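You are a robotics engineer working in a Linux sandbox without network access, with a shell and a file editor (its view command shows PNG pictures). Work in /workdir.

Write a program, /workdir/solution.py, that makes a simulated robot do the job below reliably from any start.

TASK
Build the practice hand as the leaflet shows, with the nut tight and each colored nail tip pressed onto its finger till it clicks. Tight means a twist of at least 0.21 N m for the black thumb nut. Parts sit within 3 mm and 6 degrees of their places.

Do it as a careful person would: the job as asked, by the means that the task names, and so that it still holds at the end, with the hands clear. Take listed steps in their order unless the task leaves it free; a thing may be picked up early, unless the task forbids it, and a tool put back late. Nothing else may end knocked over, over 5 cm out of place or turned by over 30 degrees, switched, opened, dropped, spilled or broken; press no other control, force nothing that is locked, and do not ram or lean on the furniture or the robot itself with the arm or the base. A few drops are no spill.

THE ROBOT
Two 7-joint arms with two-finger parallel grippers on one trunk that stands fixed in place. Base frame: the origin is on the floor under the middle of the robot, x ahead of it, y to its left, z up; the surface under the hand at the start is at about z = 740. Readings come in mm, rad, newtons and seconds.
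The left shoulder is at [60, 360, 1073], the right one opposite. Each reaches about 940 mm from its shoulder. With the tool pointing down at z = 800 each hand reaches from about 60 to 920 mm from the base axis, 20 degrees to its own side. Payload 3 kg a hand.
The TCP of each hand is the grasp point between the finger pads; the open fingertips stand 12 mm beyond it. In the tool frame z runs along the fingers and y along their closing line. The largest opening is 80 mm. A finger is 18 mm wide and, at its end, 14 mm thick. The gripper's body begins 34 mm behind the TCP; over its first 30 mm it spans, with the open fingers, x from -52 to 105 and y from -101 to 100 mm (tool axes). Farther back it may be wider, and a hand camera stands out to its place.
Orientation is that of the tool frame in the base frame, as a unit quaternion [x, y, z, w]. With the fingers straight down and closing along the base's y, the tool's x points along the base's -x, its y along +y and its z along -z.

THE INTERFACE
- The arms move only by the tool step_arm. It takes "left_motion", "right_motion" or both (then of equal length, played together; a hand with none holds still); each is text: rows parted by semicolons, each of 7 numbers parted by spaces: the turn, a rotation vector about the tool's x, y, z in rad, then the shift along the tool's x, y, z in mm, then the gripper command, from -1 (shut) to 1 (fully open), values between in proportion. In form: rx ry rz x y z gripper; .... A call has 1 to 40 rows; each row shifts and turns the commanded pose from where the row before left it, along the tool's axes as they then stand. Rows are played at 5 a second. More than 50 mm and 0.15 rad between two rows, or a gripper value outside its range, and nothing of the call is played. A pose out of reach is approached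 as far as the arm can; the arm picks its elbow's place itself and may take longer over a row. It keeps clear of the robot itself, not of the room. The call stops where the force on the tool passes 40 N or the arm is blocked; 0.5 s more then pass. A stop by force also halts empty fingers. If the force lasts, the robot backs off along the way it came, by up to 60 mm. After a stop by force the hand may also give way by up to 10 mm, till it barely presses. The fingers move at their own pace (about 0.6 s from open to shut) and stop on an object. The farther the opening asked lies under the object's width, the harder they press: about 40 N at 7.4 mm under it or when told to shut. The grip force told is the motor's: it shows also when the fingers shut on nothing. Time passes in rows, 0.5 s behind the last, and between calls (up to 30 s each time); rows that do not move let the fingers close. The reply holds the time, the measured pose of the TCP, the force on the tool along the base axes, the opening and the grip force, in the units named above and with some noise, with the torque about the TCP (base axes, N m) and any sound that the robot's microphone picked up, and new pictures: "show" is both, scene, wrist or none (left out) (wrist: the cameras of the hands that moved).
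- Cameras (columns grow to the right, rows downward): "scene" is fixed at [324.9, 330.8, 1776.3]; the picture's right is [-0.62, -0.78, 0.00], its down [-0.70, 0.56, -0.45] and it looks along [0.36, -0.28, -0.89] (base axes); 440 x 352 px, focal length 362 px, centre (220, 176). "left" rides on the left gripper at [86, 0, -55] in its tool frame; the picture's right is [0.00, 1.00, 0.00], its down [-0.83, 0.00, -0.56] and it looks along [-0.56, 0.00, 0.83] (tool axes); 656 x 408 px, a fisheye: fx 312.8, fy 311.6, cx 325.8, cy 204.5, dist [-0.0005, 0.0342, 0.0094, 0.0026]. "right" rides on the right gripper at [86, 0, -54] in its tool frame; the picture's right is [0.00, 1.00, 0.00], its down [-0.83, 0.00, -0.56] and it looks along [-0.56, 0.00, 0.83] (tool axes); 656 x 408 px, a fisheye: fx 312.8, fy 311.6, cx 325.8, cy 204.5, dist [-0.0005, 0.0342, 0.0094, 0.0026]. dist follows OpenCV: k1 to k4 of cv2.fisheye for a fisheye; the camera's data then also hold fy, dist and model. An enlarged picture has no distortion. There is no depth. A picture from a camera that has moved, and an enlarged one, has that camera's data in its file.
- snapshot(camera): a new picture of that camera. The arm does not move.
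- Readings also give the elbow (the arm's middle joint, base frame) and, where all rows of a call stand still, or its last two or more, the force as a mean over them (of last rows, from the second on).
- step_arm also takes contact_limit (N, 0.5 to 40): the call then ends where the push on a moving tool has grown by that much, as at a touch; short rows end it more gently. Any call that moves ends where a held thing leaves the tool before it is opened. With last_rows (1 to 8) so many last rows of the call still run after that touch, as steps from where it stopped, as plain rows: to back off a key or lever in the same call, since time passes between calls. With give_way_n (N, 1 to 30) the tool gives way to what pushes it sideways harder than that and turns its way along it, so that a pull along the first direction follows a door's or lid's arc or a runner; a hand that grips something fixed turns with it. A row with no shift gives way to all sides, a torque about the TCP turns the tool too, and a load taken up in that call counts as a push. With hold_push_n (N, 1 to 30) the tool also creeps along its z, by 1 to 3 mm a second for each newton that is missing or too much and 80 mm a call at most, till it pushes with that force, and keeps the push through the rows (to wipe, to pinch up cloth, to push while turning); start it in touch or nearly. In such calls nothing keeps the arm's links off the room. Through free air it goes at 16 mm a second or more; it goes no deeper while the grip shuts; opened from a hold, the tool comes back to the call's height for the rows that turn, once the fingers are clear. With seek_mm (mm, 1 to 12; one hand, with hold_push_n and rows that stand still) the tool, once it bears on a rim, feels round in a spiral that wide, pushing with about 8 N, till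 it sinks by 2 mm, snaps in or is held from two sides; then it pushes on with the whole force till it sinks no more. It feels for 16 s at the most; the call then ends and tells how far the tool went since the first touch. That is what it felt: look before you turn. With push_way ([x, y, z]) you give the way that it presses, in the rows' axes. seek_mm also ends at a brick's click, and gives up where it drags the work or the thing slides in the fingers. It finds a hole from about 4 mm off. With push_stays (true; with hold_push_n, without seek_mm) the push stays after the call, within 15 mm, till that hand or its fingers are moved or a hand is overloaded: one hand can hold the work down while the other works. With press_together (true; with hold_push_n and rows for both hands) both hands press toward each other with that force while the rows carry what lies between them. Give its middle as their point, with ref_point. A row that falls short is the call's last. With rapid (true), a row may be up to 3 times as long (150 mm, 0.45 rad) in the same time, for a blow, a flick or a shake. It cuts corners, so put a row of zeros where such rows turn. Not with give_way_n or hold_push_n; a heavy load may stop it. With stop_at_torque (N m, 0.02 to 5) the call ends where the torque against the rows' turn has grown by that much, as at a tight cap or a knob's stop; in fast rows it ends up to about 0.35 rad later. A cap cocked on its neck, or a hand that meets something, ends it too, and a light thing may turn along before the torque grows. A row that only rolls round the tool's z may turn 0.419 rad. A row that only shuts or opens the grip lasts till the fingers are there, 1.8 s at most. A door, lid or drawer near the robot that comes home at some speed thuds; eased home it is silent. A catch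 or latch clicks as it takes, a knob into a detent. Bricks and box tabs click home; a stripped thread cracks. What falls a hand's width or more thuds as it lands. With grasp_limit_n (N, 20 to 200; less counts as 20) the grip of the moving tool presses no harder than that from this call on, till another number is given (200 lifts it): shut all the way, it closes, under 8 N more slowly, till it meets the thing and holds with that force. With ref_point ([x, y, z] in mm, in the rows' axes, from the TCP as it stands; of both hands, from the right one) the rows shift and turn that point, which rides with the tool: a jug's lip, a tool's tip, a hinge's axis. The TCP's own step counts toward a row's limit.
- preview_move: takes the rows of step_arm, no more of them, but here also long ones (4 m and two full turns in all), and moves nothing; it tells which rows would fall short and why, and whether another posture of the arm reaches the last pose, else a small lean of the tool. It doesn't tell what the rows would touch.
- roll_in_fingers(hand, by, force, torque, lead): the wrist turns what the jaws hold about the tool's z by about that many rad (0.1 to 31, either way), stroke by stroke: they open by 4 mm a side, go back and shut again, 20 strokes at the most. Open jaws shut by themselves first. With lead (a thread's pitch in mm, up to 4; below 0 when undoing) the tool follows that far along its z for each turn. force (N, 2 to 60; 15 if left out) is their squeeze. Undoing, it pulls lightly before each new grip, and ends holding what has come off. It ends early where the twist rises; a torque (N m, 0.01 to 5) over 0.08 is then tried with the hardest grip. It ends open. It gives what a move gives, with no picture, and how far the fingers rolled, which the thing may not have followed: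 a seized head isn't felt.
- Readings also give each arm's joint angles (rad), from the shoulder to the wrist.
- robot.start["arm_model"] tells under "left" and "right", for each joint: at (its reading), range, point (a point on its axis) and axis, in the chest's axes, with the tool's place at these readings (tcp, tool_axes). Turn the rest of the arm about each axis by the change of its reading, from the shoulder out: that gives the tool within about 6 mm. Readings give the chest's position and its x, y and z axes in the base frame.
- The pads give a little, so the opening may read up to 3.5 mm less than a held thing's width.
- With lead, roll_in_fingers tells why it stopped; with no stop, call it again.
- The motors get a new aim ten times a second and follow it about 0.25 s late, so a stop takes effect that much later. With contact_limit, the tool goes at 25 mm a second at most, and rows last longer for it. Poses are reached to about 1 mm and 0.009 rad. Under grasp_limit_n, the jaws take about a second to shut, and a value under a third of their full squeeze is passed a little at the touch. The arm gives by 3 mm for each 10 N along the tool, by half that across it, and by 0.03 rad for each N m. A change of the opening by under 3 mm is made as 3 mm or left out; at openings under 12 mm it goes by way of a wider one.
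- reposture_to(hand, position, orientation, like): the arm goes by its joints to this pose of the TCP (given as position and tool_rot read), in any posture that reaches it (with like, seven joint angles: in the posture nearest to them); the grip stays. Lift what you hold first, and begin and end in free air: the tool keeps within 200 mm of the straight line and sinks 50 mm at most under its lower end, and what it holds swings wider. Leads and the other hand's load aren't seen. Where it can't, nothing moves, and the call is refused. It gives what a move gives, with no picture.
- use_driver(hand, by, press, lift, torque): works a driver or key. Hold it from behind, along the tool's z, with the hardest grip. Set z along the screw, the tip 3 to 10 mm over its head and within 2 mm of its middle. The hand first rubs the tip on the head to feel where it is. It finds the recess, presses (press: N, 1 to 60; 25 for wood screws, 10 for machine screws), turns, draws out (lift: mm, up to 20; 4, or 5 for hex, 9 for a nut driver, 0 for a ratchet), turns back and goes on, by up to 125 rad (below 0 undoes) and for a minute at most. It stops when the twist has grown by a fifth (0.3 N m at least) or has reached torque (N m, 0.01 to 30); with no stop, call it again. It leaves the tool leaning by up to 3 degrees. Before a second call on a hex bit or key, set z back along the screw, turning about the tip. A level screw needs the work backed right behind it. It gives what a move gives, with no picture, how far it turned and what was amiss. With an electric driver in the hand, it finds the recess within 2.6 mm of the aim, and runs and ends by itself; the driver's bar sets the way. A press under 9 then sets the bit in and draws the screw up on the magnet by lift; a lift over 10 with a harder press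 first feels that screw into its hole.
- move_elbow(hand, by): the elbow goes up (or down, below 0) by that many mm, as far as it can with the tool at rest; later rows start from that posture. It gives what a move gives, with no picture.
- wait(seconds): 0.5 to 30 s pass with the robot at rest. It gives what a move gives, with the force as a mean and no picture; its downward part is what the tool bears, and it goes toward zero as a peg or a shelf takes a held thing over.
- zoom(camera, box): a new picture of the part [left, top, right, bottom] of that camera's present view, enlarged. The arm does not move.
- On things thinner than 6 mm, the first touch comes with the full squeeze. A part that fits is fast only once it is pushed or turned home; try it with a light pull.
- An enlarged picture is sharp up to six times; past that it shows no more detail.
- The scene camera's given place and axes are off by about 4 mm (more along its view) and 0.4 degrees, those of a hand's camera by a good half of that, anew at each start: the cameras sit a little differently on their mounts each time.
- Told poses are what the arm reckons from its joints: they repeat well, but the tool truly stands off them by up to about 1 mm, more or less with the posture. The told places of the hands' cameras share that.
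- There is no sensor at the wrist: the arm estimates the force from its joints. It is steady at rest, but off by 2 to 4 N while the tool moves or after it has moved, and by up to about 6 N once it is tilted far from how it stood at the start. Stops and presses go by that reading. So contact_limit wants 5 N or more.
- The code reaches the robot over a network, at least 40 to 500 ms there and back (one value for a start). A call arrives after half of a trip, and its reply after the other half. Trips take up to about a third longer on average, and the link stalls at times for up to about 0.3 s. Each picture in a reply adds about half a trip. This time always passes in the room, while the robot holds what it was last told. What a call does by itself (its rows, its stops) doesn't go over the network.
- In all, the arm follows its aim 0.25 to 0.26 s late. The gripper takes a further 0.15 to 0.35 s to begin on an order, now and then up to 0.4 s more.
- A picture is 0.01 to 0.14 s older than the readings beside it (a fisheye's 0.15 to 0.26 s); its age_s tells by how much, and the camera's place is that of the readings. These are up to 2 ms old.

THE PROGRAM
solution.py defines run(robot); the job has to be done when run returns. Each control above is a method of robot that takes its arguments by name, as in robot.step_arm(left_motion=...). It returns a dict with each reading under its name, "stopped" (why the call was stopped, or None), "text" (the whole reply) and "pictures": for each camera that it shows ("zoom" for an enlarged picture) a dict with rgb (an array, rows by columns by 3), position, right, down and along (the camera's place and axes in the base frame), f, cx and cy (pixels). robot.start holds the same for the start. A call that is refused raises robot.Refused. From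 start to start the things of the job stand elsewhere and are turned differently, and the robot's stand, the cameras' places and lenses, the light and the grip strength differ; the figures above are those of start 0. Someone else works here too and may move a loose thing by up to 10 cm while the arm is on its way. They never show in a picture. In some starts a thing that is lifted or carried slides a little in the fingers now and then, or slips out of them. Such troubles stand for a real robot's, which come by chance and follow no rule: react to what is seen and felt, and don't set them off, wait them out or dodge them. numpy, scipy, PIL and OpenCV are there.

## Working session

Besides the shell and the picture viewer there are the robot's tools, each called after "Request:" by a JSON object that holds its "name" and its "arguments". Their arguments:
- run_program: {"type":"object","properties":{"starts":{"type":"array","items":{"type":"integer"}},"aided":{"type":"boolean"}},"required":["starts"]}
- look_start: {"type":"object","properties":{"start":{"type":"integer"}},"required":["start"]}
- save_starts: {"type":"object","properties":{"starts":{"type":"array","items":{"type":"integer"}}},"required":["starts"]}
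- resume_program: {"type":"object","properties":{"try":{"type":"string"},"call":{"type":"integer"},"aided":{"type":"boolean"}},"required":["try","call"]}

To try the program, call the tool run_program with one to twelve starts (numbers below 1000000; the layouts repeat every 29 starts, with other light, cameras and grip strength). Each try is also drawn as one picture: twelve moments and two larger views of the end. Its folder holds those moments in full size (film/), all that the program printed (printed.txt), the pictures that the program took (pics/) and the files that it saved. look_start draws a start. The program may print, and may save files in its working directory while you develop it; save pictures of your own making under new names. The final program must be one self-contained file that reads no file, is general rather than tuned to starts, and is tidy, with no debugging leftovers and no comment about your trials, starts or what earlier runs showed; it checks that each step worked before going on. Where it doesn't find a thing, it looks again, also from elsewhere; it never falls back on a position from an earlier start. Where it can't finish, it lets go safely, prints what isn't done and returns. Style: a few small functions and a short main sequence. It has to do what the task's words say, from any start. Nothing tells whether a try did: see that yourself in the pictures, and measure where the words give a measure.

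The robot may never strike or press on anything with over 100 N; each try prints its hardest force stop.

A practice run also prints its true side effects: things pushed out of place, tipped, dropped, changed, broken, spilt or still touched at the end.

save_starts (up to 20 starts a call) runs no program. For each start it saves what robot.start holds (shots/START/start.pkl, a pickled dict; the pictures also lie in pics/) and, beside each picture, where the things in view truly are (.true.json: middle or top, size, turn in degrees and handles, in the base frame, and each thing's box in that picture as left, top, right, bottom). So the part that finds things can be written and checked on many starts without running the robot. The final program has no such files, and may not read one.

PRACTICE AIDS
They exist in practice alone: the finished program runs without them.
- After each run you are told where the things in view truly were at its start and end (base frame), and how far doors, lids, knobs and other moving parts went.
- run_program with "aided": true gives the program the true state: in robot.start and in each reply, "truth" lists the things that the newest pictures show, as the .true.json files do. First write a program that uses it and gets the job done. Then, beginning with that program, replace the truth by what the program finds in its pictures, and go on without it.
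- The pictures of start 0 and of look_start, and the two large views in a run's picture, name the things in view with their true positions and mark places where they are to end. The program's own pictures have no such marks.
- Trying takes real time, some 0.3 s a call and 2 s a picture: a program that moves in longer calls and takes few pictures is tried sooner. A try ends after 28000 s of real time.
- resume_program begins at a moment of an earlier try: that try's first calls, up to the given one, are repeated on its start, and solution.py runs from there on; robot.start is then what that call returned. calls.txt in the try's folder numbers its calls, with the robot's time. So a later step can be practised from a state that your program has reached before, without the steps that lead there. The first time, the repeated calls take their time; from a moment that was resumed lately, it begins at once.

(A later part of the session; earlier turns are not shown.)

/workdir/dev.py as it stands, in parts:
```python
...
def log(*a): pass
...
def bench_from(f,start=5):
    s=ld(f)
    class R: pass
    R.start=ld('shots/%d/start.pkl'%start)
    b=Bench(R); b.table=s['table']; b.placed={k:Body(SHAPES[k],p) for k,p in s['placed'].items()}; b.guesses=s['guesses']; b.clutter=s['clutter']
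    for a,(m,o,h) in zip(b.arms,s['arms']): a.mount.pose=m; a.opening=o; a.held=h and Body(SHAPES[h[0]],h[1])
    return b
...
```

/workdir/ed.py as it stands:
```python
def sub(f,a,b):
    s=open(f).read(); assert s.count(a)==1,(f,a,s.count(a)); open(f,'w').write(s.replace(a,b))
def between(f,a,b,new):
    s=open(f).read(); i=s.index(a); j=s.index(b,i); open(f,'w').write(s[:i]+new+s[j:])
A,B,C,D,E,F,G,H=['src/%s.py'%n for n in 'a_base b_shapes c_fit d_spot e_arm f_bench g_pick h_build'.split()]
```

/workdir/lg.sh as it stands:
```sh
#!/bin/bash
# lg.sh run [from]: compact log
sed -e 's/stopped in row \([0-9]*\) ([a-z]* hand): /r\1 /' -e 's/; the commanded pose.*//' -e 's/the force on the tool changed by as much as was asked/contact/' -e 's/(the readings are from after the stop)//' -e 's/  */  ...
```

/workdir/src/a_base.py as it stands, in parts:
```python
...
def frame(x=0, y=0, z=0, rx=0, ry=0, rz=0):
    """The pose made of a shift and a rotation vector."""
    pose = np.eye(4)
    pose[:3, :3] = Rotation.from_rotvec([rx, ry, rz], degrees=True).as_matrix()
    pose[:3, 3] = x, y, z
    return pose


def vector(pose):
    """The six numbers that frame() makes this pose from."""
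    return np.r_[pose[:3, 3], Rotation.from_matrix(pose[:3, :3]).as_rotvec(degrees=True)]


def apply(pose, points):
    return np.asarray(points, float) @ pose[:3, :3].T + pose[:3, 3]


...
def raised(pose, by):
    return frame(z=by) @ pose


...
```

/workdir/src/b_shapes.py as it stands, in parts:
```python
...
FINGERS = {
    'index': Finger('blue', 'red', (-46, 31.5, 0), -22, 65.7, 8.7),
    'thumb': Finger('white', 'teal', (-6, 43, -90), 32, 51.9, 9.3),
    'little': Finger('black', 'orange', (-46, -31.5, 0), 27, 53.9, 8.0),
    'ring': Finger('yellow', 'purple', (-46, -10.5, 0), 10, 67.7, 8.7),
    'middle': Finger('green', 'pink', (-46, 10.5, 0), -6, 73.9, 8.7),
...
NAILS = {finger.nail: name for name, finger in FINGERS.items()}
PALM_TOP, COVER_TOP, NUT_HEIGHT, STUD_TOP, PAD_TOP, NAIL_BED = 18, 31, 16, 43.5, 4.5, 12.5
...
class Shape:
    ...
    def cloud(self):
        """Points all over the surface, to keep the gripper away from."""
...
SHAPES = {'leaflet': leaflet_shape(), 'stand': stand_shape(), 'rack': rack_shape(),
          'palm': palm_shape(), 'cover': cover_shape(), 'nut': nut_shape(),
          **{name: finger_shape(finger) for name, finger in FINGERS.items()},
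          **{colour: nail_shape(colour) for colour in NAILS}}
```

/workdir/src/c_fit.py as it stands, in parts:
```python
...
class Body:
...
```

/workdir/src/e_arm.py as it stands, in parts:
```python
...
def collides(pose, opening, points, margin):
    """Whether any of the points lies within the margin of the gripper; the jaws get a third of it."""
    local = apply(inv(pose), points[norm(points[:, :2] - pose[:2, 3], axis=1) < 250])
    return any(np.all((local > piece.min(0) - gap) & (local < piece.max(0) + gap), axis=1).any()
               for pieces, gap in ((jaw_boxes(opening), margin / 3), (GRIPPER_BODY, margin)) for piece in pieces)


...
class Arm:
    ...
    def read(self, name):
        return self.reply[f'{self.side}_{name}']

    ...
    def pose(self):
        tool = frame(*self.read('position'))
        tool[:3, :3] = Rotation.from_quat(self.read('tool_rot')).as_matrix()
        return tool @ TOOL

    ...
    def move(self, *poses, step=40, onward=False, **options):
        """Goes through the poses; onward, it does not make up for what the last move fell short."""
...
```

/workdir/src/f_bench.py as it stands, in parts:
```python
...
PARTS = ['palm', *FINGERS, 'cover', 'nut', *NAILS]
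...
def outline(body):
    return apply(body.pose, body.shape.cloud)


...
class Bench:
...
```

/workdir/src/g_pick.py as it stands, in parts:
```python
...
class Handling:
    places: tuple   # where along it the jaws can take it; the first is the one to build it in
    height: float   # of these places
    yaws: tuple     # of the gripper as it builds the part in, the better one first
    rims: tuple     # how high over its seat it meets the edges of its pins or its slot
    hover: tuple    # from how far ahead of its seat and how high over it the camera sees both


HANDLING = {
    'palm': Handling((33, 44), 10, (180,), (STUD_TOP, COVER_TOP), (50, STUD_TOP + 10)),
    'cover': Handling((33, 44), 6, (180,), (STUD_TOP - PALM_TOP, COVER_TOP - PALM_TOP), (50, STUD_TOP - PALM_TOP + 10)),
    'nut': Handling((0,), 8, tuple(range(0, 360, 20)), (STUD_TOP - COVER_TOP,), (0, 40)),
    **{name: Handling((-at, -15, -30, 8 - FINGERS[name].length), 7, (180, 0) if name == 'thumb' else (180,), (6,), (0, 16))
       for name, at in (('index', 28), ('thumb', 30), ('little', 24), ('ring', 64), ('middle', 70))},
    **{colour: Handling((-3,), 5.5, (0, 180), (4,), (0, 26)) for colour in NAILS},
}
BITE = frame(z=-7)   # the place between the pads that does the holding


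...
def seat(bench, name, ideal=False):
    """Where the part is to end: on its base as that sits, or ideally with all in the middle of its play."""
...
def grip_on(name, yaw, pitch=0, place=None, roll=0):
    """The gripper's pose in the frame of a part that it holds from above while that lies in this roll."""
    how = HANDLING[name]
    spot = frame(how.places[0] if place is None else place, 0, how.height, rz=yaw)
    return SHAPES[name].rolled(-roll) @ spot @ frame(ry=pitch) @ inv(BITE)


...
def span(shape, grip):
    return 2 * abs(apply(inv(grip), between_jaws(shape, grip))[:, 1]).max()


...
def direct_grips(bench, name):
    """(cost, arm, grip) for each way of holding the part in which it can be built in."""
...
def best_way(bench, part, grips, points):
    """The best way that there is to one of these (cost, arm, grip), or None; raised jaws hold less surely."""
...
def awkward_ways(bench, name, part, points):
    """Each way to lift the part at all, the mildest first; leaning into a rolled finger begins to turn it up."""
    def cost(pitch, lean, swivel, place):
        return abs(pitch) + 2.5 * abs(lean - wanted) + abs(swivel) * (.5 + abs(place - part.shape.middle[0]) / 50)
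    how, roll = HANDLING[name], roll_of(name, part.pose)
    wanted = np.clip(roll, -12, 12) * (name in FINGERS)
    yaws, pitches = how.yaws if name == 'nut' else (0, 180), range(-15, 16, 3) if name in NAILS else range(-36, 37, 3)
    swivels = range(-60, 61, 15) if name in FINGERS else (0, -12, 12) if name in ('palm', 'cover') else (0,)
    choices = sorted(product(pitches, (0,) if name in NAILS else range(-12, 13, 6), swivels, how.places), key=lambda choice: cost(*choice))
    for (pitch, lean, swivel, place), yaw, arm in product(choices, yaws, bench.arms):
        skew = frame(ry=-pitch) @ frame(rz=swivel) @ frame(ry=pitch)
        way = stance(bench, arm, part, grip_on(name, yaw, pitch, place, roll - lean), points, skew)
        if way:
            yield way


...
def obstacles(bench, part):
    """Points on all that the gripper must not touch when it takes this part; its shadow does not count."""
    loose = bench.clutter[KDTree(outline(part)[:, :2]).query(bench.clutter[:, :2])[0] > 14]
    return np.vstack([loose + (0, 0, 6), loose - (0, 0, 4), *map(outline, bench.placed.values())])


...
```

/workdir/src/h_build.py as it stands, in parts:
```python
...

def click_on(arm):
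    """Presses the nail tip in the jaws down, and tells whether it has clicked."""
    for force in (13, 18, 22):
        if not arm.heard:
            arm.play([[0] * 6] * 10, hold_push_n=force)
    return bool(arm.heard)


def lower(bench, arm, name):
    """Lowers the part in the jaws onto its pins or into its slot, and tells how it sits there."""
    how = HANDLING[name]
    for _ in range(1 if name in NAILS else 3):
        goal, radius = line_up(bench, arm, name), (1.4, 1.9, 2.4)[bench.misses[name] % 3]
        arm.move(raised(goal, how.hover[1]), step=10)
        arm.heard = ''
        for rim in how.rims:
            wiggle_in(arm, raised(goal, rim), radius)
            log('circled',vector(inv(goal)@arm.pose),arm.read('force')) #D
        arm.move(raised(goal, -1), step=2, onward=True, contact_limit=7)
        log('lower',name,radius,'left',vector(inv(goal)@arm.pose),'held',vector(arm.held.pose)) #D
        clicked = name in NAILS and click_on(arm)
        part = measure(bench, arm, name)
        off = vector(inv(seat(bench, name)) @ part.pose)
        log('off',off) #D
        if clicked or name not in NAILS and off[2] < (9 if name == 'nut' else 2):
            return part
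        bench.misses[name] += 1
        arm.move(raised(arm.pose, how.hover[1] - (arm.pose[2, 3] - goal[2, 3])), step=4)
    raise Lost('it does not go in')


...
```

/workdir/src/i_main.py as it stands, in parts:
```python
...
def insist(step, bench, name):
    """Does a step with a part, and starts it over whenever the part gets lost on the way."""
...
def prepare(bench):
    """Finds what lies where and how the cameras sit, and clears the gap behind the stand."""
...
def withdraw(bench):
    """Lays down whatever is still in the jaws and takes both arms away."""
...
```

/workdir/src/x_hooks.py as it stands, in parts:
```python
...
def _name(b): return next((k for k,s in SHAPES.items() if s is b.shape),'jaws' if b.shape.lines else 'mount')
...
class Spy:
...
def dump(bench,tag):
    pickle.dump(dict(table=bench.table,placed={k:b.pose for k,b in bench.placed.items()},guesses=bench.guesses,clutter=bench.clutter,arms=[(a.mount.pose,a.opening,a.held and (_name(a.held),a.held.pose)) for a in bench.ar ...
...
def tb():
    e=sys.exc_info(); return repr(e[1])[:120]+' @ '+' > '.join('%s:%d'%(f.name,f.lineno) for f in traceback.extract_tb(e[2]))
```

```bash
cd /workdir; ./lg.sh 036_start62 | grep -v best | sed -n '/build_in palm/,/build_in index/p' | cut -c1-200; echo; ./lg.sh 036_start43 | grep -v best | sed -n '512,533p' | cut -c1-220
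```

```text
[31] ===== build_in palm
[32] ELBOW right [29.4, -226.1, 1369.1] [-0.946, -0.6, 0.705, 2.464, 0.403, 1.189, -0.494]
[33] now [-1.9, -350.0, 1393.1] [-0.15, -0.45, 0.002, 2.482, -0.005, 1.11, -0.147] [460.5, -420.8, 1089.1] None
[36] TRANSFER palm left roll 0 grip [33. 0. 17. 0. 0. 0.] there [ -0. 0. 0. -0. -0. -12.] open 73
[38] fit v12 palm moved [ 0.12 0.21 -0.13 0. 0. 0.1 ] at [623.81 142.54 740.04 0. 0. -31.88] sup 0.98
[40] left cl9 t 85.3 [651.9, 125.3, 757.0] F [0.3, -2.0, 0.5] w 73.1 STOP None {}
[41] fit v13 palm moved [ 0.17 -0.29 0.56 0. 0. -0.1 ] at [623.8 142.2 740.6 0. 0. -31.98] sup 0.98
[41] TRUTH palm mine-true [0.19 0.09 0.1 ] yaw 0.0 tilt 0 true [627.0, 140.0, 749.0] -122.0 [740.0, 758.0]
[43] ASIDE palm [523.2 190.28 740.15 0. 0. -30. ] roll 0 drop 0.0
[45] left cl6 t 94.2 [551.7, 173.8, 756.6] F [0.9, -1.6, 1.7] w 50.4 STOP r9 contact
[45] down 0.04894905768207991 gap -0.0
[53] fit v15 palm moved [ 1.14 -0.44 0.65 -0. -0. 0.08] at [522.02 189.64 740.9 -0. 0. -28.51] sup 0.99
[55] right cl9 t 112.6 [551.3, 173.6, 757.4] F [-2.3, -0.5, 0.8] w 61.6 STOP None {}
[56] fit v16 palm moved [-0.73 -0.21 -0.78 -0. -0. -0.07] at [521.28 189.8 740.12 -0. -0. -28.57] sup 0.98
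[56] TRUTH palm mine-true [-0.2 -0.11 -0.38] yaw 0.4 tilt 0 true [525.0, 188.0, 749.0] -119.0 [740.0, 758.0]
[60] fit v17 stand moved [ 0.2 -1.76 -0.06 -0.01 -0. -0.08] at [691.63 -40.74 762.09 0.02 -0.03 0.13] sup 0.88
[60] measure palm slid [-0.16 0.13 0.04 0.14 0.16 0. ] sup 0.97
[60] TRUTH palm mine-true [-0.27 -0.44 -0.43] yaw 0.2 tilt 0 true [647.0, -38.0, 824.0] -90.0 [815.0, 833.0]
[62] right cl9 t 124.2 [725.9, -40.7, 826.0] F [-1.6, 0.4, 0.4] w 50.4 STOP None {}
[63] circled [-0.01 0.32 40.46 0.17 -0.09 0.1 ] [-0.7, 1.0, 1.6]
[64] right cl9 t 132.9 [725.6, -40.9, 812.0] F [-1.7, 0.6, 0.3] w 50.4 STOP None {}
[65] circled [ 0.05 0.26 26.16 0.28 -0.21 0.1 ] [-4.1, -0.8, 0.7]
[66] right cl7 t 142.9 [725.6, -40.8, 789.0] F [-2.0, 2.0, 0.1] w 50.4 STOP r10 contact
[66] lower palm 1.4 left [0.01 0.21 9.66 0.17 0.02 0.1 ] held [ 33.92 0.16 -17.34 -0.25 0.22 -180. ]
[67] fit v18 stand moved [-0.18 -0.33 -0.28 0.01 -0.01 -0.27] at [691.46 -41.07 761.81 0.03 -0.03 -0.14] sup 0.84
[67] measure palm slid [-0.17 0.02 0.08 -0. -0.07 -0.01] sup 0.98
[67] TRUTH palm mine-true [ 0.8 -0.04 0.37] yaw 0.2 tilt 0 true [695.0, -41.0, 780.0] -90.0 [771.0, 790.0]
[67] off [ 0.34 0. 10.06 -0.15 0.09 0.32]
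[70] fit v19 stand moved [ 0.23 0.64 0.45 -0.01 -0. 0.28] at [691.69 -40.42 762.26 0.02 -0.04 0.13] sup 0.88
[70] measure palm slid [ 0.17 -0.02 -0.11 -0. -0.02 0.01] sup 0.97
[70] TRUTH palm mine-true [ 0.23 -0.17 -0.22] yaw -0.2 tilt 0 true [645.0, -41.0, 824.0] -90.0 [815.0, 834.0]
[72] right cl9 t 151.5 [726.1, -39.9, 826.1] F [-1.5, 1.2, 0.6] w 50.4 STOP None {}
[73] circled [-0.04 -0.35 40.65 -0.07 0.27 0.22] [-1.7, 0.1, 0.7]
[74] right cl9 t 159.9 [725.7, -39.9, 812.9] F [-2.3, 0.1, 1.1] w 50.4 STOP None {}
[75] circled [-0.05 -0.81 26.34 -0.07 0.04 0.33] [-4.9, -0.7, 0.6]
[76] right cl7 t 170.3 [725.6, -39.9, 783.0] F [-2.2, -0.5, -0.7] w 50.4 STOP r13 contact
[76] lower palm 1.9 left [ 0.03 -0.35 3.45 -0.07 0.27 0.22] held [ 33.93 0.16 -17.32 -0.11 0.21 -179.99]
[77] fit v20 stand moved [-0.04 -0.76 -0.53 -0. -0.01 -0.24] at [691.65 -41.18 761.73 0.02 -0.05 -0.11] sup 0.80
[77] measure palm slid [-0.18 0.01 0.12 0.03 -0.17 -0. ] sup 0.98
[77] TRUTH palm mine-true [ 0.86 -0.16 -0.7 ] yaw 0.3 tilt 0 true [695.0, -40.0, 775.0] -90.0 [765.0, 784.0]
[77] off [ 0.23 1.02 4.07 0.12 -0.03 0.43]
[80] fit v21 stand moved [ 0.08 0.73 0.29 -0.01 -0. 0.22] at [691.73 -40.45 762.02 0.02 -0.05 0.12] sup 0.87
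[80] measure palm slid [ 0.19 -0.01 -0.14 -0.01 -0.02 0.01] sup 0.97
[80] TRUTH palm mine-true [-0.18 0.04 -0.17] yaw -0.2 tilt 0 true [646.0, -41.0, 824.0] -90.0 [815.0, 834.0]
[82] right cl9 t 179.1 [726.0, -40.4, 825.7] F [-2.2, 1.0, -0.3] w 50.4 STOP None {}
[83] circled [-0.17 -0.7 40.65 -0.06 0.29 0.36] [-2.4, -1.3, -0.4]
[84] right cl9 t 187.4 [725.4, -40.0, 812.9] F [-1.6, -0.5, -0.5] w 50.4 STOP None {}
[85] circled [-0.13 -0.76 27.85 -0.06 0.17 0.36] [-3.7, -0.3, -0.5]
[86] right cl7 t 195.9 [725.5, -39.6, 805.2] F [-2.5, -0.4, -0.2] w 50.4 STOP r4 contact
[86] lower palm 2.4 left [ 0.08 -0.75 25.85 -0.06 0.17 0.24] held [ 33.98 0.17 -17.23 0.19 0.25 -179.99]
[87] fit v22 stand moved [-0.47 -0.13 0.05 -0. -0.01 -0.13] at [691.26 -40.58 762.07 0.01 -0.06 -0.01] sup 0.96
[87] measure palm slid [-0.06 0.03 0.01 -0. -0.16 -0.01] sup 0.95
[87] TRUTH palm mine-true [ 0.65 0.1 -0.6 ] yaw 0.3 tilt 0 true [695.0, -40.0, 797.0] -90.0 [788.0, 806.0]
[87] off [ 0.42 0.67 25.83 0.08 0.02 0.35]
[88] LOST palm it does not go in
[88] ASIDE palm [436. -43.45 740.15 0. 0. 0. ] roll 0 drop 0.0
[91] right cl6 t 215.6 [470.8, -43.0, 757.5] F [-0.9, 1.0, 1.7] w 50.4 STOP r9 contact
[91] down 0.06872359403087103 gap -0.0
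[98] colour 0.91
[100] gap 0.3 [0.22 0.14 0.08]
[100] EXAMINE palm [436.83 -42.19 740.15 0. 0. -0.25] sup 0.99 0.99 []
[100] TRUTH palm mine-true [-0.17 0.79 -0.35] yaw -0.2 tilt 0 true [441.0, -43.0, 749.0] -90.0 [740.0, 758.0]
[102] fit v25 palm moved [ 0.15 -0.69 0.06 -0. -0. -0.04] at [436.98 -42.88 740.21 0. 0. -0.29] sup 0.99
[104] right cl9 t 241.3 [470.1, -42.7, 757.4] F [-2.3, -0.4, 2.4] w 62.0 STOP None {}
[105] fit v26 palm moved [-0.34 -0.02 -0.19 -0. -0. 0.11] at [436.64 -42.9 740.02 0. -0. -0.18] sup 0.98
[105] TRUTH palm mine-true [-0.36 0.09 -0.48] yaw -0.2 tilt 0 true [441.0, -43.0, 749.0] -90.0 [740.0, 758.0]
[109] fit v27 stand moved [ 0.53 -0.04 0.44 -0.01 -0. 0.15] at [691.79 -40.62 762.51 0.01 -0.06 0.14] sup 0.89
[109] measure palm slid [-0.11 0.14 0.16 0.16 0.03 -0.06] sup 0.97
[109] TRUTH palm mine-true [-0.11 -0.49 -0.44] yaw -0.0 tilt 0 true [646.0, -40.0, 824.0] -90.0 [814.0, 833.0]
[111] right cl9 t 252.0 [725.8, -40.8, 825.6] F [-1.0, -1.6, 0.3] w 50.4 STOP None {}
[112] circled [-0.06 0.37 39.35 0.05 -0.15 -0.2 ] [-4.5, -1.0, 0.4]
[113] right cl9 t 260.5 [725.1, -40.8, 812.5] F [-0.4, -0.9, 0.5] w 50.4 STOP None {}
[114] circled [ 0.25 0.4 25.95 0.05 -0.15 -0.2 ] [-3.3, 1.9, 1.6]
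[115] right cl7 t 271.8 [725.0, -40.5, 779.4] F [-0.7, -0.1, 1.7] w 50.4 STOP r16 contact
[115] lower palm 1.4 left [ 0.17 0.08 -0.35 0.05 -0.03 -0.09] held [ 33.38 0.14 -17.22 0.04 -0.25 179.94]
[116] fit v28 stand moved [-0.17 -0.33 -0.83 -0. -0.01 -0.09] at [691.63 -40.96 761.68 0. -0.07 0.05] sup 0.76
[116] measure palm slid [-0.21 0. 0.15 0.01 0.16 0.01] sup 0.97
[116] TRUTH palm mine-true [ 0.83 -0.65 -0.23] yaw 0.0 tilt 0 true [695.0, -40.0, 771.0] -90.0 [762.0, 780.0]
[116] off [ 0.22 0.3 0.58 -0.03 -0.07 -0.01]
[120] fit v29 stand moved [ 0.26 0.53 0.36 -0. -0.01 0.16] at [691.89 -40.42 762.04 -0. -0.09 0.21] sup 0.94
[120] fit v29 palm moved [ 0.03 0.04 0.4 -0.09 -0.05 -0.18] at [691.91 -40.38 762.44 -0.09 -0.13 0.03] sup 0.94
[120] palm OFF [ 0.03 0.04 0.4 -0.09 -0.05 -0.18] sup 0.94
[120] TRUTH palm mine-true [ 0.89 -0.37 -0.06] yaw 0.0 tilt 0 true [695.0, -40.0, 771.0] -90.0 [762.0, 780.0]
[120] STATE palm
[120] ===== build_in index

[523] measure purple slid [-0.33 0.12 -0.82 0.37 12.76 0.25] sup 0.98
[523] TRUTH purple mine-true [-1.49 -1.19 2.28] yaw 3.4 tilt 13 true [576.0, 37.0, 808.0] -83.0 [801.0, 815.0]
[525] left cl9 t 1255.4 [578.6, 35.4, 803.2] F [-0.1, -0.6, -1.2] w 13.2 STOP None {}
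[526] circled [ 0.16 -0.59 1.59 0.13 0.13 0.41] [-0.5, -1.1, -1.8]
[527] left cl7 t 1264.1 [577.7, 34.6, 797.4] F [-0.8, -0.7, 1.9] w 13.2 STOP None {}
[527] lower purple 1.4 left [ 0.14 -0.91 1.28 0. 0.02 0.42] held [ 0.26 0.18 -16. 0.37 12.76 0.25]
[528] left {'hold_push_n': 13} t 1266.7 [577.7, 34.2, 795.8] F [-8.6, -0.2, 10.9] w 12.3 STOP None {}
[529] left {'hold_push_n': 18} t 1269.3 [577.5, 33.4, 795.7] F [-10.2, 0.0, 17.0] w 12.2 STOP None {}
[530] left {'hold_push_n': 22} t 1271.9 [577.7, 32.7, 795.9] F [-12.4, -0.5, 20.9] w 12.2 STOP None {}
[531] fit v142 stand moved [-0.09 -0.19 0.01 -0. -0. 0.02] at [691.17 59.42 762.98 -0.01 -0.07 0.17] sup 0.94
[531] fit v142 ring moved [-0.74 -0.18 -0.28 0. 0. 2.2 ] at [643.8 47.66 767.57 0.16 0.21 12.81] sup 0.91
[532] fit v143 ring moved [ 0.34 0.02 0.04 -0. 0.01 0.08] at [644.13 47.75 767.61 0.16 0.21 12.89] sup 0.94
[532] measure purple slid [-0.29 -0.26 0.04 0.08 -6.78 0.03] sup 0.93
[532] TRUTH purple mine-true [-1.65 -0.01 1.7 ] yaw 2.0 tilt 11 true [577.0, 32.0, 782.0] -81.0 [775.0, 788.0]
[532] off [ 0.64 -0.22 0.3 -0.53 -6.59 -1.93]
[533] left {} t 1274.6 [578.3, 33.0, 800.3] F [-1.2, 0.4, 1.8] w 0.0 STOP r3 the held thing left the tool
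[533] LOST purple it slipped out of the jaws
[538] socket 1.02
[538] colour 0.84
[540] gap 11.9 [-0.6 0.23 -0.07]
[540] EXAMINE purple [584.47 32.68 779.21 -0. -0. 19.22] sup 0.98 1.00 []
[540] TRUTH purple mine-true [ 0.35 -1.45 0.04] yaw 0.2 tilt 0 true [578.0, 32.0, 783.0] -71.0 [780.0, 787.0]
```

```bash
cd /workdir; cp -r src old/src036; cat > e6.py <<'EOF'
from ed import *
sub(G,"""    swivels = range(-60, 61, 15) if name in FINGERS else (0, -12, 12) if name in ('palm', 'cover') else (0,)
""","""    swivels = (0,) if name == 'nut' else (0, -12, 12) if name in ('palm', 'cover') else range(-60, 61, 15)
""")
sub(H,'''def click_on(arm):''','''def sink(arm, goal):
    """Goes down to the goal gently, and on again as long as a stop was only the part rubbing on its pins."""
    for _ in range(5):
        height = arm.pose[2, 3]
        arm.move(raised(goal, -1), step=2, onward=True, contact_limit=7)
        if not goal[2, 3] + 2 < arm.pose[2, 3] < height - 1:
            return


def click_on(arm):''')
sub(H,"""        arm.move(raised(goal, -1), step=2, onward=True, contact_limit=7)
        log('lower'""","""        sink(arm, goal)
        log('lower'""")
EOF
python3 e6.py; cat > t32.py <<'EOF'
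from dev import *
b=bench_from('runs/036_start43/state_orange.pkl')
for p in (frame(584.47,32.68,779.21,rz=19.2), frame(583.75,32.98,780,rz=35.5), frame(583.63,33.77,777.84,rz=53),frame(586.29,31.06,777.67,-19.57,-8.57,41.03),frame(583.63,33.77,779,rz=90),frame(583.63,33.77,779,rz=-30)):
    part=Body(SHAPES['purple'],p); pts=obstacles(b,part); t=time.time()
    d=best_way(b,part,direct_grips(b,'purple'),pts)
    print(vector(p),'direct',d and (d.arm.side,vector(inv(p)@d.pose),d.opening))
    for w in islice(awkward_ways(b,'purple',part,pts),3): print('   ',w.arm.side,vector(w.grip),vector(inv(p@w.grip)@w.pose),'%.0f'%w.opening)
    print('   %.1fs'%(time.time()-t))
print(vector(seat(b,'purple')))
EOF
python3 t32.py
```

```text
[584.47  32.68 779.21   0.     0.    19.2 ] direct None
    left [-4.1   0.   12.41  0.   -9.    0.  ] [  0.79   0.77   2.91  -7.04  -0.   -44.45] 41
    right [-4.1   0.   12.41  0.   -9.    0.  ] [  0.79   0.77   2.91  -7.04  -0.   -44.45] 41
    left [ -4.1    0.    12.41 -14.12   0.   179.45] [ -0.79  -0.77   2.91   7.04  -0.   -44.45] 41
   2.8s
[583.75  32.98 780.     0.     0.    35.5 ] direct None
    left [-3.73  0.   12.46  0.   -6.    0.  ] [  0.68   0.63   2.95  -6.27  -0.   -59.67] 45
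    right [-3.73  0.   12.46  0.   -6.    0.  ] [  0.68   0.63   2.95  -6.27  -0.   -59.67] 45
    left [ -2.27  -0.    12.46   9.42  -0.   179.75] [  0.68   0.63   2.95  -6.27  -0.   -59.67] 45
   3.1s
[583.63  33.77 777.84   0.     0.    53.  ] direct None
   2.8s
[586.29  31.06 777.67 -19.57  -8.57  41.03] direct None
    left [-3.   0.  12.5  0.   0.   0. ] [ 0.09 -1.78  4.67 -0.    0.   15.  ] 33
    right [-3.   0.  12.5  0.   0.   0. ] [ 0.09 -1.78  4.67 -0.    0.   15.  ] 33
    left [ -3.    0.   12.5   0.    0.  180. ] [-0.09  1.78  4.67 -0.   -0.   15.  ] 33
   0.5s
[583.63  33.77 779.     0.     0.    90.  ] direct None
    left [ -1.54  -0.    12.35  18.82  -0.   179.01] [ 1.54 -1.26  3.76 12.47 -0.   58.69] 38
    right [ -1.54  -0.    12.35  18.82  -0.   179.01] [ 1.54 -1.26  3.76 12.47 -0.   58.69] 38
    left [-1.54  0.   12.35  0.   12.    0.  ] [ -1.54   1.26   3.76 -12.47   0.    58.69] 38
   2.9s
[583.63  33.77 779.     0.     0.   -30.  ] direct ('left', array([ -4.81,   0.  ,  15.26,   0.  , -15.  ,  -0.  ]), np.float64(29.699999999999996))
    left [ -2.63  -0.    12.49   4.71  -0.   179.94] [ 0.12 -0.09  2.    0.79  0.   14.98] 33
    right [ -2.63  -0.    12.49   4.71  -0.   179.94] [ 0.12 -0.09  2.    0.79  0.   14.98] 33
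    left [-2.63  0.   12.49  0.    3.    0.  ] [-0.12  0.09  2.   -0.79 -0.   14.98] 33
   1.5s
[582.39  37.05 779.82   0.15   0.24  10.51]
```

```bash
cd /workdir; sed -n 1,219p src/b_shapes.py | grep -n -i -A22 -E "^def (nail|finger)_shape|^FINGERS|^NAIL" | head -120; cat > t33.py <<'EOF'
from dev import *
b=bench_from('runs/036_start43/state_orange.pkl')
p=frame(584.47,32.68,779.21,rz=19.2)
part=Body(SHAPES['purple'],p); pts=obstacles(b,part)
for sw in (0,-9,-15):
  for op in (20,24,28,34,38,44):
    for lift in (0,1,2,3):
        g=grip_on('purple',0); there=raised(p@g@BITE@frame(rz=sw)@inv(BITE),lift)
        out=[]
        for k,body in b.placed.items():
            if collides(there,op,outline(body),5): out.append(k)
        print(sw,op,lift,out,end=' | ')
    print()
print(span(part.shape,g), np.ptp(part.shape.cloud,axis=0),part.shape.cloud.min(0))
f=b.placed['ring']; c=apply(inv(seat(b,'purple')),outline(f)); 
for x in range(-16,24,4):
    m=abs(c[:,0]-x)<2
    if m.any(): print(x,c[m].min(0),c[m].max(0))
EOF
python3 t33.py
```

```text
19:FINGERS = {
20-    'index': Finger('blue', 'red', (-46, 31.5, 0), -22, 65.7, 8.7),
21-    'thumb': Finger('white', 'teal', (-6, 43, -90), 32, 51.9, 9.3),
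22-    'little': Finger('black', 'orange', (-46, -31.5, 0), 27, 53.9, 8.0),
23-    'ring': Finger('yellow', 'purple', (-46, -10.5, 0), 10, 67.7, 8.7),
24-    'middle': Finger('green', 'pink', (-46, 10.5, 0), -6, 73.9, 8.7),
25-}
26:NAILS = {finger.nail: name for name, finger in FINGERS.items()}
27-PALM_TOP, COVER_TOP, NUT_HEIGHT, STUD_TOP, PAD_TOP, NAIL_BED = 18, 31, 16, 43.5, 4.5, 12.5
28-STAND_HEIGHT, POST_HEIGHT, POST_SPACING = 22, 18.2, 45
29-
30-
31-@dataclass
32-class Shape:
33-    lines: list = field(default_factory=list)    # polylines along sharp edges
34-    solids: list = field(default_factory=list)   # convex pieces whose outlines show
35-    blocks: list = field(default_factory=list)   # convex pieces that only hide things
36-    marks: list = field(default_factory=list)    # (colour, points): how it looks from above
37-
38-    def __post_init__(self):
39-        self.hulls = [ConvexHull(piece) for piece in self.solids + self.blocks]
40-
41-    @cached_property
42-    def cloud(self):
43-        """Points all over the surface, to keep the gripper away from."""
44-        points = []
45-        for hull in self.hulls:
46-            step = max(3, np.ptp(hull.points, axis=0).max() / 30)
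47-            for triangle in hull.points[hull.simplices]:
48-                n = int(np.ptp(triangle, axis=0).max() / step) + 1
--
140:def finger_shape(finger):
141-    turn, n = frame(rz=-finger.splay), finger.length
142-    stations = [0, 1.5, 6, .25 * n, .385 * n, .53 * n, n - 22, n - 17.5, n - 5.7, n - 1.5, n]
143-    widths = [.71, .91, 1, .96, 1.01, .91, .93, .86, .83, .65, .41]
144-    tops = [12.5, 15.5, 17.7, 16.6, 17.6, 15.8, 15.5, NAIL_BED, NAIL_BED, 11, 9]
145-    bottoms = [0] * 9 + [.8, 3.7]
146-    rings = [section(-5 - x, w * finger.radius, (top + low) / 2, (top - low) / 2, .75, 345)
147-             for x, w, top, low in zip(stations, widths, tops, bottoms)]
148-    body = [np.vstack(rings[a:b + 1]) for a, b in ((0, 3), (3, 5), (5, 7), (7, 10))]
149-    peg, foot = lathe(finger.peg, (2.2, NAIL_BED), (2.2, 15.4), (1.5, 16.4)), lathe(-2 - n, (3.5, 0), (4, 6))
150-    beside = np.vstack([grid((-n, -10), (-20, 20), 9, 41), [(-n - 16, 0, 9)]])
151-    return Shape(lines=[apply(turn, level(tee(1, 0), 13.6))],
152-                 solids=body + [peg, foot, apply(turn, box((9, 18), (-7, 7), (7.5, 13.6)))],
153-                 blocks=[apply(turn, box((0, 17), (-4, 4), (7.5, 13.6)))],
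154-                 marks=[('skin', grid((-n + 2, -10), (-3, 3), 9, 10)), ('table', beside),
155-                        (finger.colour, apply(turn, grid((8, 15), (-2.5, 2.5), 9, 4)))])
156-
157-
158:def nail_shape(colour):
159-    """The origin is the socket's mouth; the pointed end lies toward -x."""
160-    stations = [(7.4, 5.45, 5.15), (5.9, 7.5, 7.1), (0, 7.85, 7.65), (-8.9, 7.75, 7.4), (-15.3, 6.1, 5.7), (-19.1, 3.15, 3.6),
161-                (-20.35, .7, 2.1)]
162-    rim = [(x, w) for x, w, _ in stations]
163-    return Shape(lines=[circle(0, 2.45, 0), level(rim + [(x, -w) for x, w in rim[::-1]] + rim[:1], 0)],
164-                 solids=[np.vstack([section(x, w, 0, top, .6, 180) for x, w, top in stations])],
165-                 marks=[(colour, grid((-14, 4), (-4, 4), 4, 5)),
166-                        ('not ' + colour, np.vstack([grid((-15, 3), (-14, 14), 4, 29), [(-28, 0, 4), (15, 0, 4)]]))])
167-
168-
169-def nut_shape():
170-    """A knurled disc on a collar."""
171-    circles = (4.35, NUT_HEIGHT), (15, NUT_HEIGHT), (9, 3.9), (9, 0), (5.25, 0)
172-    return Shape(lines=[circle(0, radius, z) for radius, z in circles], blocks=[lathe(0, (9, 0), (9, 4))],
173-                 solids=[lathe(0, (15, 4), (15.8, 5), (15.8, NUT_HEIGHT - 1), (15, NUT_HEIGHT))],
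174-                 marks=[('black', circle(0, 10, 8, 12)), ('table', circle(0, 28, 8, 12))])
175-
176-
177-def stand_shape():
178-    """The origin is the stud's foot on the block; x points to the wrist and y to the thumb."""
179-    rests = [((-128, -72), (-72, 72)), ((-54.1, -14), (65.9, 104.1))]
180-    plate = np.vstack([grid((-60, 50), (-70, -40), 0, 35), grid((5, 50), (45, 98), 0, 35), [(-105, 95, 0)]])
0 20 0 ['ring', 'orange'] | 0 20 1 ['orange'] | 0 20 2 ['orange'] | 0 20 3 ['orange'] | 
0 24 0 ['little', 'ring', 'orange'] | 0 24 1 ['orange'] | 0 24 2 ['orange'] | 0 24 3 ['orange'] | 
0 28 0 ['little', 'orange'] | 0 28 1 ['little', 'orange'] | 0 28 2 ['little', 'orange'] | 0 28 3 ['little', 'orange'] | 
0 34 0 ['little', 'orange'] | 0 34 1 ['little', 'orange'] | 0 34 2 ['little', 'orange'] | 0 34 3 ['little', 'orange'] | 
0 38 0 ['little', 'orange'] | 0 38 1 ['little', 'orange'] | 0 38 2 ['little', 'orange'] | 0 38 3 ['little', 'orange'] | 
0 44 0 ['little', 'middle', 'orange'] | 0 44 1 ['little', 'orange'] | 0 44 2 ['little', 'orange'] | 0 44 3 ['little', 'orange'] | 
-9 20 0 ['little', 'ring', 'orange'] | -9 20 1 ['orange'] | -9 20 2 ['orange'] | -9 20 3 ['orange'] | 
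-9 24 0 ['little', 'ring', 'orange'] | -9 24 1 ['little', 'orange'] | -9 24 2 ['orange'] | -9 24 3 ['orange'] | 
-9 28 0 ['little', 'orange'] | -9 28 1 ['little', 'orange'] | -9 28 2 ['orange'] | -9 28 3 ['orange'] | 
-9 34 0 ['little', 'orange'] | -9 34 1 ['little', 'orange'] | -9 34 2 ['orange'] | -9 34 3 ['orange'] | 
-9 38 0 ['little', 'orange'] | -9 38 1 ['little', 'orange'] | -9 38 2 ['orange'] | -9 38 3 ['orange'] | 
-9 44 0 ['little', 'middle', 'orange'] | -9 44 1 ['little', 'orange'] | -9 44 2 ['orange'] | -9 44 3 ['orange'] | 
-15 20 0 ['ring', 'orange'] | -15 20 1 ['ring', 'orange'] | -15 20 2 ['orange'] | -15 20 3 ['orange'] | 
-15 24 0 ['ring', 'orange'] | -15 24 1 ['ring', 'orange'] | -15 24 2 ['orange'] | -15 24 3 ['orange'] | 
-15 28 0 ['little', 'orange'] | -15 28 1 ['orange'] | -15 28 2 ['orange'] | -15 28 3 ['orange'] | 
-15 34 0 ['little', 'orange'] | -15 34 1 ['orange'] | -15 34 2 ['orange'] | -15 34 3 ['orange'] | 
-15 38 0 ['little', 'orange'] | -15 38 1 ['orange'] | -15 38 2 ['orange'] | -15 38 3 ['orange'] | 
-15 44 0 ['little', 'middle', 'orange'] | -15 44 1 ['middle', 'orange'] | -15 44 2 ['middle', 'orange'] | -15 44 3 ['orange'] | 
15.699999999999998 [27.75 15.68  7.65] [-20.35  -7.83   0.  ]
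-8 [ -9.3   -5.66 -12.5 ] [-6.52  5.58 -1.5 ]
-4 [ -5.3   -7.13 -12.5 ] [-2.16  7.22  2.9 ]
0 [ -1.87  -7.19 -12.5 ] [1.83 7.29 3.9 ]
4 [  2.03  -7.26 -12.5 ] [3.3  7.26 2.9 ]
8 [  6.25  -7.48 -12.5 ] [9.2  7.48 0.  ]
12 [ 10.1   -8.09 -12.47] [13.7   8.09  3.  ]
16 [ 14.93  -8.05 -12.47] [17.79  8.05  3.07]
20 [ 18.61  -8.   -12.47] [21.56  8.    3.23]
```

```bash
cd /workdir; cat src/y_rack.py; cat src/y_fault.py; cat src/y_exp.py; ls runs | grep -E "^03[23]"
```

```text
def drop_and_take(bench,name):
    arm=pick(bench,name)
    if name not in _DONE:
        _DONE.add(name); r=_RNG
        k=np.clip(round((inv(bench.placed['rack'].pose)@arm.pose)[1,3]/45),-2,2)
        at=bench.placed['rack'].pose@frame(r.uniform(-25,10),45*k+r.choice([-1,1])*r.uniform(8,22),r.uniform(32,45),rz=r.uniform(-30,30))
        arm.move(raised(arm.pose,12),at@inv(arm.held.pose),step=8); log('INJECT',name,vector(at))
        arm.opening=40; arm.move(arm.pose@frame(-6),step=4); arm.move(raised(arm.pose,20))
    set_aside(bench,arm,name); bench.placed[name]=Body(SHAPES[name],bench.guesses[name][0])
_DONE=set(); _RNG=None
def run(robot):
    global _RNG
    _RNG=np.random.default_rng(int(abs(robot.start['left_position'][0]+robot.start['right_position'][1])*10))
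    bench=Bench(Spy(robot))
    try:
        prepare(bench)
        for name in list(NAILS)[:3]:
            try: insist(drop_and_take,bench,name); print('ok',name)
            except Failed:
                log('EXC',tb()); print('FAILED',name,tb())
    except Exception: log('CRASH',tb()); raise
    finally: withdraw(bench)
# dev only: lets parts fall on purpose, to practise the recovery
_line_up=line_up; _RNG=[None]; _CUT=[None]; _LEFT={}; _move=Arm.move
def line_up(bench,arm,name):
    if _RNG[0] is None:
        _RNG[0]=np.random.default_rng(SEED+int(abs(arm.robot.start['left_position'][0]+arm.robot.start['right_position'][1])*10))
        _LEFT.update({n:int(_RNG[0].random()<CHANCE(n)) for n in PARTS})
    if _LEFT.get(name,0)>0: _LEFT[name]-=1; _CUT[0]=(name,_RNG[0].uniform(*RANGE))
    try: return _line_up(bench,arm,name)
    finally: _CUT[0]=None
def _cut_move(arm,*poses,**kw):
    if _CUT[0] and arm.held and len(poses)>4:
        (name,far),_CUT[0]=_CUT[0],None
        fine=[poses[0]]+list(arm.path(poses[0],[arm.stop(p) for p in poses[1:]],4))
        ok=[k for k,p in enumerate(fine) if norm((p-fine[-1])[:2,3])>far]
        if ok:
            n=max(k for k,p in enumerate(poses) if k==0 or norm((p-fine[-1])[:2,3])>far)
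            _move(arm,*poses[:n+1],fine[ok[-1]],**kw); log('INJECT',name,'far %.0f'%far,vector(arm.pose@arm.held.pose))
            arm.opening=min(80,arm.read('width')+25); _move(arm,*fine[ok[-1]+1:ok[-1]+5],step=4)
    return _move(arm,*poses,**kw)
Arm.move=_cut_move
SEED=2; RANGE=(0,110); CHANCE=lambda n: {'nut':1,'cover':.7,'palm':.5}.get(n,.25 if n in NAILS else .1)
_run2=run
def run(robot):
    bench=Bench(Spy(robot))
    try:
        prepare(bench)
        for name in PARTS:
            try: insist(build_in,bench,name); dump(bench,name)
            except Failed:
                log('EXC',tb()); print('FAILED',name,tb())
                if name not in NAILS: break
    finally: withdraw(bench)
032_start1
032_start13
032_start3
032_start6
032_start7
032_start9
033_start1
033_start13
033_start16
033_start3
033_start6
033_start9
```

```bash
cd /workdir; cat > e7.py <<'EOF'
from ed import *
sub(G,"""    swivels = (0,) if name == 'nut' else (0, -12, 12) if name in ('palm', 'cover') else range(-60, 61, 15)
""","""    swivels = range(-60, 61, 15) if name in FINGERS else range(-45, 46, 15) if name in NAILS else (0, -12, 12)
""")
EOF
grep -n "swivels" src/g_pick.py; cat > src/y_exp2.py <<'EOF'
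SEED=3; RANGE=(0,70); CHANCE=lambda n: .35 if n in NAILS else 0
_click_on=click_on; _PEG={}
def click_on(arm):
    n=_name(arm.held)
    if n not in _PEG:
        _PEG[n]=1
        if _RNG[0].random()<.2:
            log('INJECT peg',n)
            _move(arm,raised(arm.pose,_RNG[0].uniform(0,3))@frame(rz=_RNG[0].uniform(-14,14)),step=2)
            arm.opening=arm.read('width')+5; _move(arm,arm.pose,arm.pose,arm.pose)
    return _click_on(arm)
_run2=run
def run(robot):
    bench=Bench(Spy(robot))
    try:
        prepare(bench)
        for name in PARTS:
            try: insist(build_in,bench,name); dump(bench,name)
            except Failed:
                log('EXC',tb()); print('FAILED',name,tb())
                if name not in NAILS: break
    except Exception: log('CRASH',tb()); raise
    finally: withdraw(bench)
EOF
cat mk.sh
```

```text
130:    swivels = (0,) if name == 'nut' else (0, -12, 12) if name in ('palm', 'cover') else range(-60, 61, 15)
131:    choices = sorted(product(pitches, (0,) if name in NAILS else range(-12, 13, 6), swivels, how.places), key=lambda choice: cost(*choice))
#!/bin/bash
# mk.sh [extra files]: build solution.py
cat src/[a-w]_*.py "$@" > solution.py; python3 -c "import ast;ast.parse(open('solution.py').read())"
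```

```bash
cd /workdir; cat > e7.py <<'EOF'
from ed import *
sub(G,"""    swivels = (0,) if name == 'nut' else (0, -12, 12) if name in ('palm', 'cover') else range(-60, 61, 15)
""","""    swivels = {'nut': (0,), 'palm': (0, -12, 12), 'cover': (0, -12, 12), **dict.fromkeys(NAILS, range(-45, 46, 15))}.get(
        name, range(-60, 61, 15))
""")
s=open(G).read()
s=s.replace("""    swivels = {'nut': (0,), 'palm': (0, -12, 12), 'cover': (0, -12, 12), **dict.fromkeys(NAILS, range(-45, 46, 15))}.get(
        name, range(-60, 61, 15))
""","")
s=s.replace("(0,) if name in NAILS else range(-12, 13, 6), swivels, how.places)","(0,) if name in NAILS else range(-12, 13, 6), how.swivels, how.places)")
s=s.replace("""    rims: tuple     # how high""","""    swivels: tuple  # how far askew the jaws may come down round it, since they turn it as they shut
    rims: tuple     # how high""")
open(G,'w').write(s)
between(G,"HANDLING = {","BITE =","""HANDLING = {
    'palm': Handling((33, 44), 10, (180,), (0, -12, 12), (STUD_TOP, COVER_TOP), (50, STUD_TOP + 10)),
    'cover': Handling((33, 44), 6, (180,), (0, -12, 12), (STUD_TOP - PALM_TOP, COVER_TOP - PALM_TOP), (50, STUD_TOP - PALM_TOP + 10)),
    'nut': Handling((0,), 8, tuple(range(0, 360, 20)), (0,), (STUD_TOP - COVER_TOP,), (0, 40)),
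    **{name: Handling((-at, -15, -30, 8 - FINGERS[name].length), 7, (180, 0) if name == 'thumb' else (180,),
                      tuple(range(-60, 61, 15)), (6,), (0, 16))
       for name, at in (('index', 28), ('thumb', 30), ('little', 24), ('ring', 64), ('middle', 70))},
    **{colour: Handling((-3,), 5.5, (0, 180), tuple(range(-45, 46, 15)), (4,), (0, 26)) for colour in NAILS},
}
""")
EOF
python3 e7.py; sed -n 1,28p src/g_pick.py; grep -n -A14 "^def awkward_ways" src/g_pick.py; python3 t32.py; ./mk.sh src/x_hooks.py src/y_fault.py src/y_exp2.py
```

```text
# ---------------------------------------------------------------- picking parts up

@dataclass
class Handling:
    places: tuple   # where along it the jaws can take it; the first is the one to build it in
    height: float   # of these places
    yaws: tuple     # of the gripper as it builds the part in, the better one first
    swivels: tuple  # how far askew the jaws may come down round it, since they turn it as they shut
    rims: tuple     # how high over its seat it meets the edges of its pins or its slot
    hover: tuple    # from how far ahead of its seat and how high over it the camera sees both


HANDLING = {
    'palm': Handling((33, 44), 10, (180,), (0, -12, 12), (STUD_TOP, COVER_TOP), (50, STUD_TOP + 10)),
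    'cover': Handling((33, 44), 6, (180,), (0, -12, 12), (STUD_TOP - PALM_TOP, COVER_TOP - PALM_TOP), (50, STUD_TOP - PALM_TOP + 10)),
    'nut': Handling((0,), 8, tuple(range(0, 360, 20)), (0,), (STUD_TOP - COVER_TOP,), (0, 40)),
    **{name: Handling((-at, -15, -30, 8 - FINGERS[name].length), 7, (180, 0) if name == 'thumb' else (180,),
                      tuple(range(-60, 61, 15)), (6,), (0, 16))
       for name, at in (('index', 28), ('thumb', 30), ('little', 24), ('ring', 64), ('middle', 70))},
    **{colour: Handling((-3,), 5.5, (0, 180), tuple(range(-45, 46, 15)), (4,), (0, 26)) for colour in NAILS},
}
BITE = frame(z=-7)   # the place between the pads that does the holding


@dataclass
class Way:
125:def awkward_ways(bench, name, part, points):
126-    """Each way to lift the part at all, the mildest first; leaning into a rolled finger begins to turn it up."""
127-    def cost(pitch, lean, swivel, place):
128-        return abs(pitch) + 2.5 * abs(lean - wanted) + abs(swivel) * (.5 + abs(place - part.shape.middle[0]) / 50)
129-    how, roll = HANDLING[name], roll_of(name, part.pose)
130-    wanted = np.clip(roll, -12, 12) * (name in FINGERS)
131-    yaws, pitches = how.yaws if name == 'nut' else (0, 180), range(-15, 16, 3) if name in NAILS else range(-36, 37, 3)
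132-    choices = sorted(product(pitches, (0,) if name in NAILS else range(-12, 13, 6), how.swivels, how.places), key=lambda choice: cost(*choice))
133-    for (pitch, lean, swivel, place), yaw, arm in product(choices, yaws, bench.arms):
134-        skew = frame(ry=-pitch) @ frame(rz=swivel) @ frame(ry=pitch)
135-        way = stance(bench, arm, part, grip_on(name, yaw, pitch, place, roll - lean), points, skew)
136-        if way:
137-            yield way
138-
139-
[584.47  32.68 779.21   0.     0.    19.2 ] direct None
    left [-4.1   0.   12.41  0.   -9.    0.  ] [  0.79   0.77   2.91  -7.04  -0.   -44.45] 41
    right [-4.1   0.   12.41  0.   -9.    0.  ] [  0.79   0.77   2.91  -7.04  -0.   -44.45] 41
    left [ -4.1    0.    12.41 -14.12   0.   179.45] [ -0.79  -0.77   2.91   7.04  -0.   -44.45] 41
   2.7s
[583.75  32.98 780.     0.     0.    35.5 ] direct None
   2.7s
[583.63  33.77 777.84   0.     0.    53.  ] direct None
   2.5s
[586.29  31.06 777.67 -19.57  -8.57  41.03] direct None
    left [-3.   0.  12.5  0.   0.   0. ] [ 0.09 -1.78  4.67 -0.    0.   15.  ] 33
    right [-3.   0.  12.5  0.   0.   0. ] [ 0.09 -1.78  4.67 -0.    0.   15.  ] 33
    left [ -3.    0.   12.5   0.    0.  180. ] [-0.09  1.78  4.67 -0.   -0.   15.  ] 33
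   0.6s
[583.63  33.77 779.     0.     0.    90.  ] direct None
   2.2s
[583.63  33.77 779.     0.     0.   -30.  ] direct ('left', array([ -4.81,   0.  ,  15.26,   0.  , -15.  ,  -0.  ]), np.float64(29.699999999999996))
    left [ -2.63  -0.    12.49   4.71  -0.   179.94] [ 0.12 -0.09  2.    0.79  0.   14.98] 33
    right [ -2.63  -0.    12.49   4.71  -0.   179.94] [ 0.12 -0.09  2.    0.79  0.   14.98] 33
    left [-2.63  0.   12.49  0.    3.    0.  ] [-0.12  0.09  2.   -0.79 -0.   14.98] 33
   1.5s
[582.39  37.05 779.82   0.15   0.24  10.51]
```

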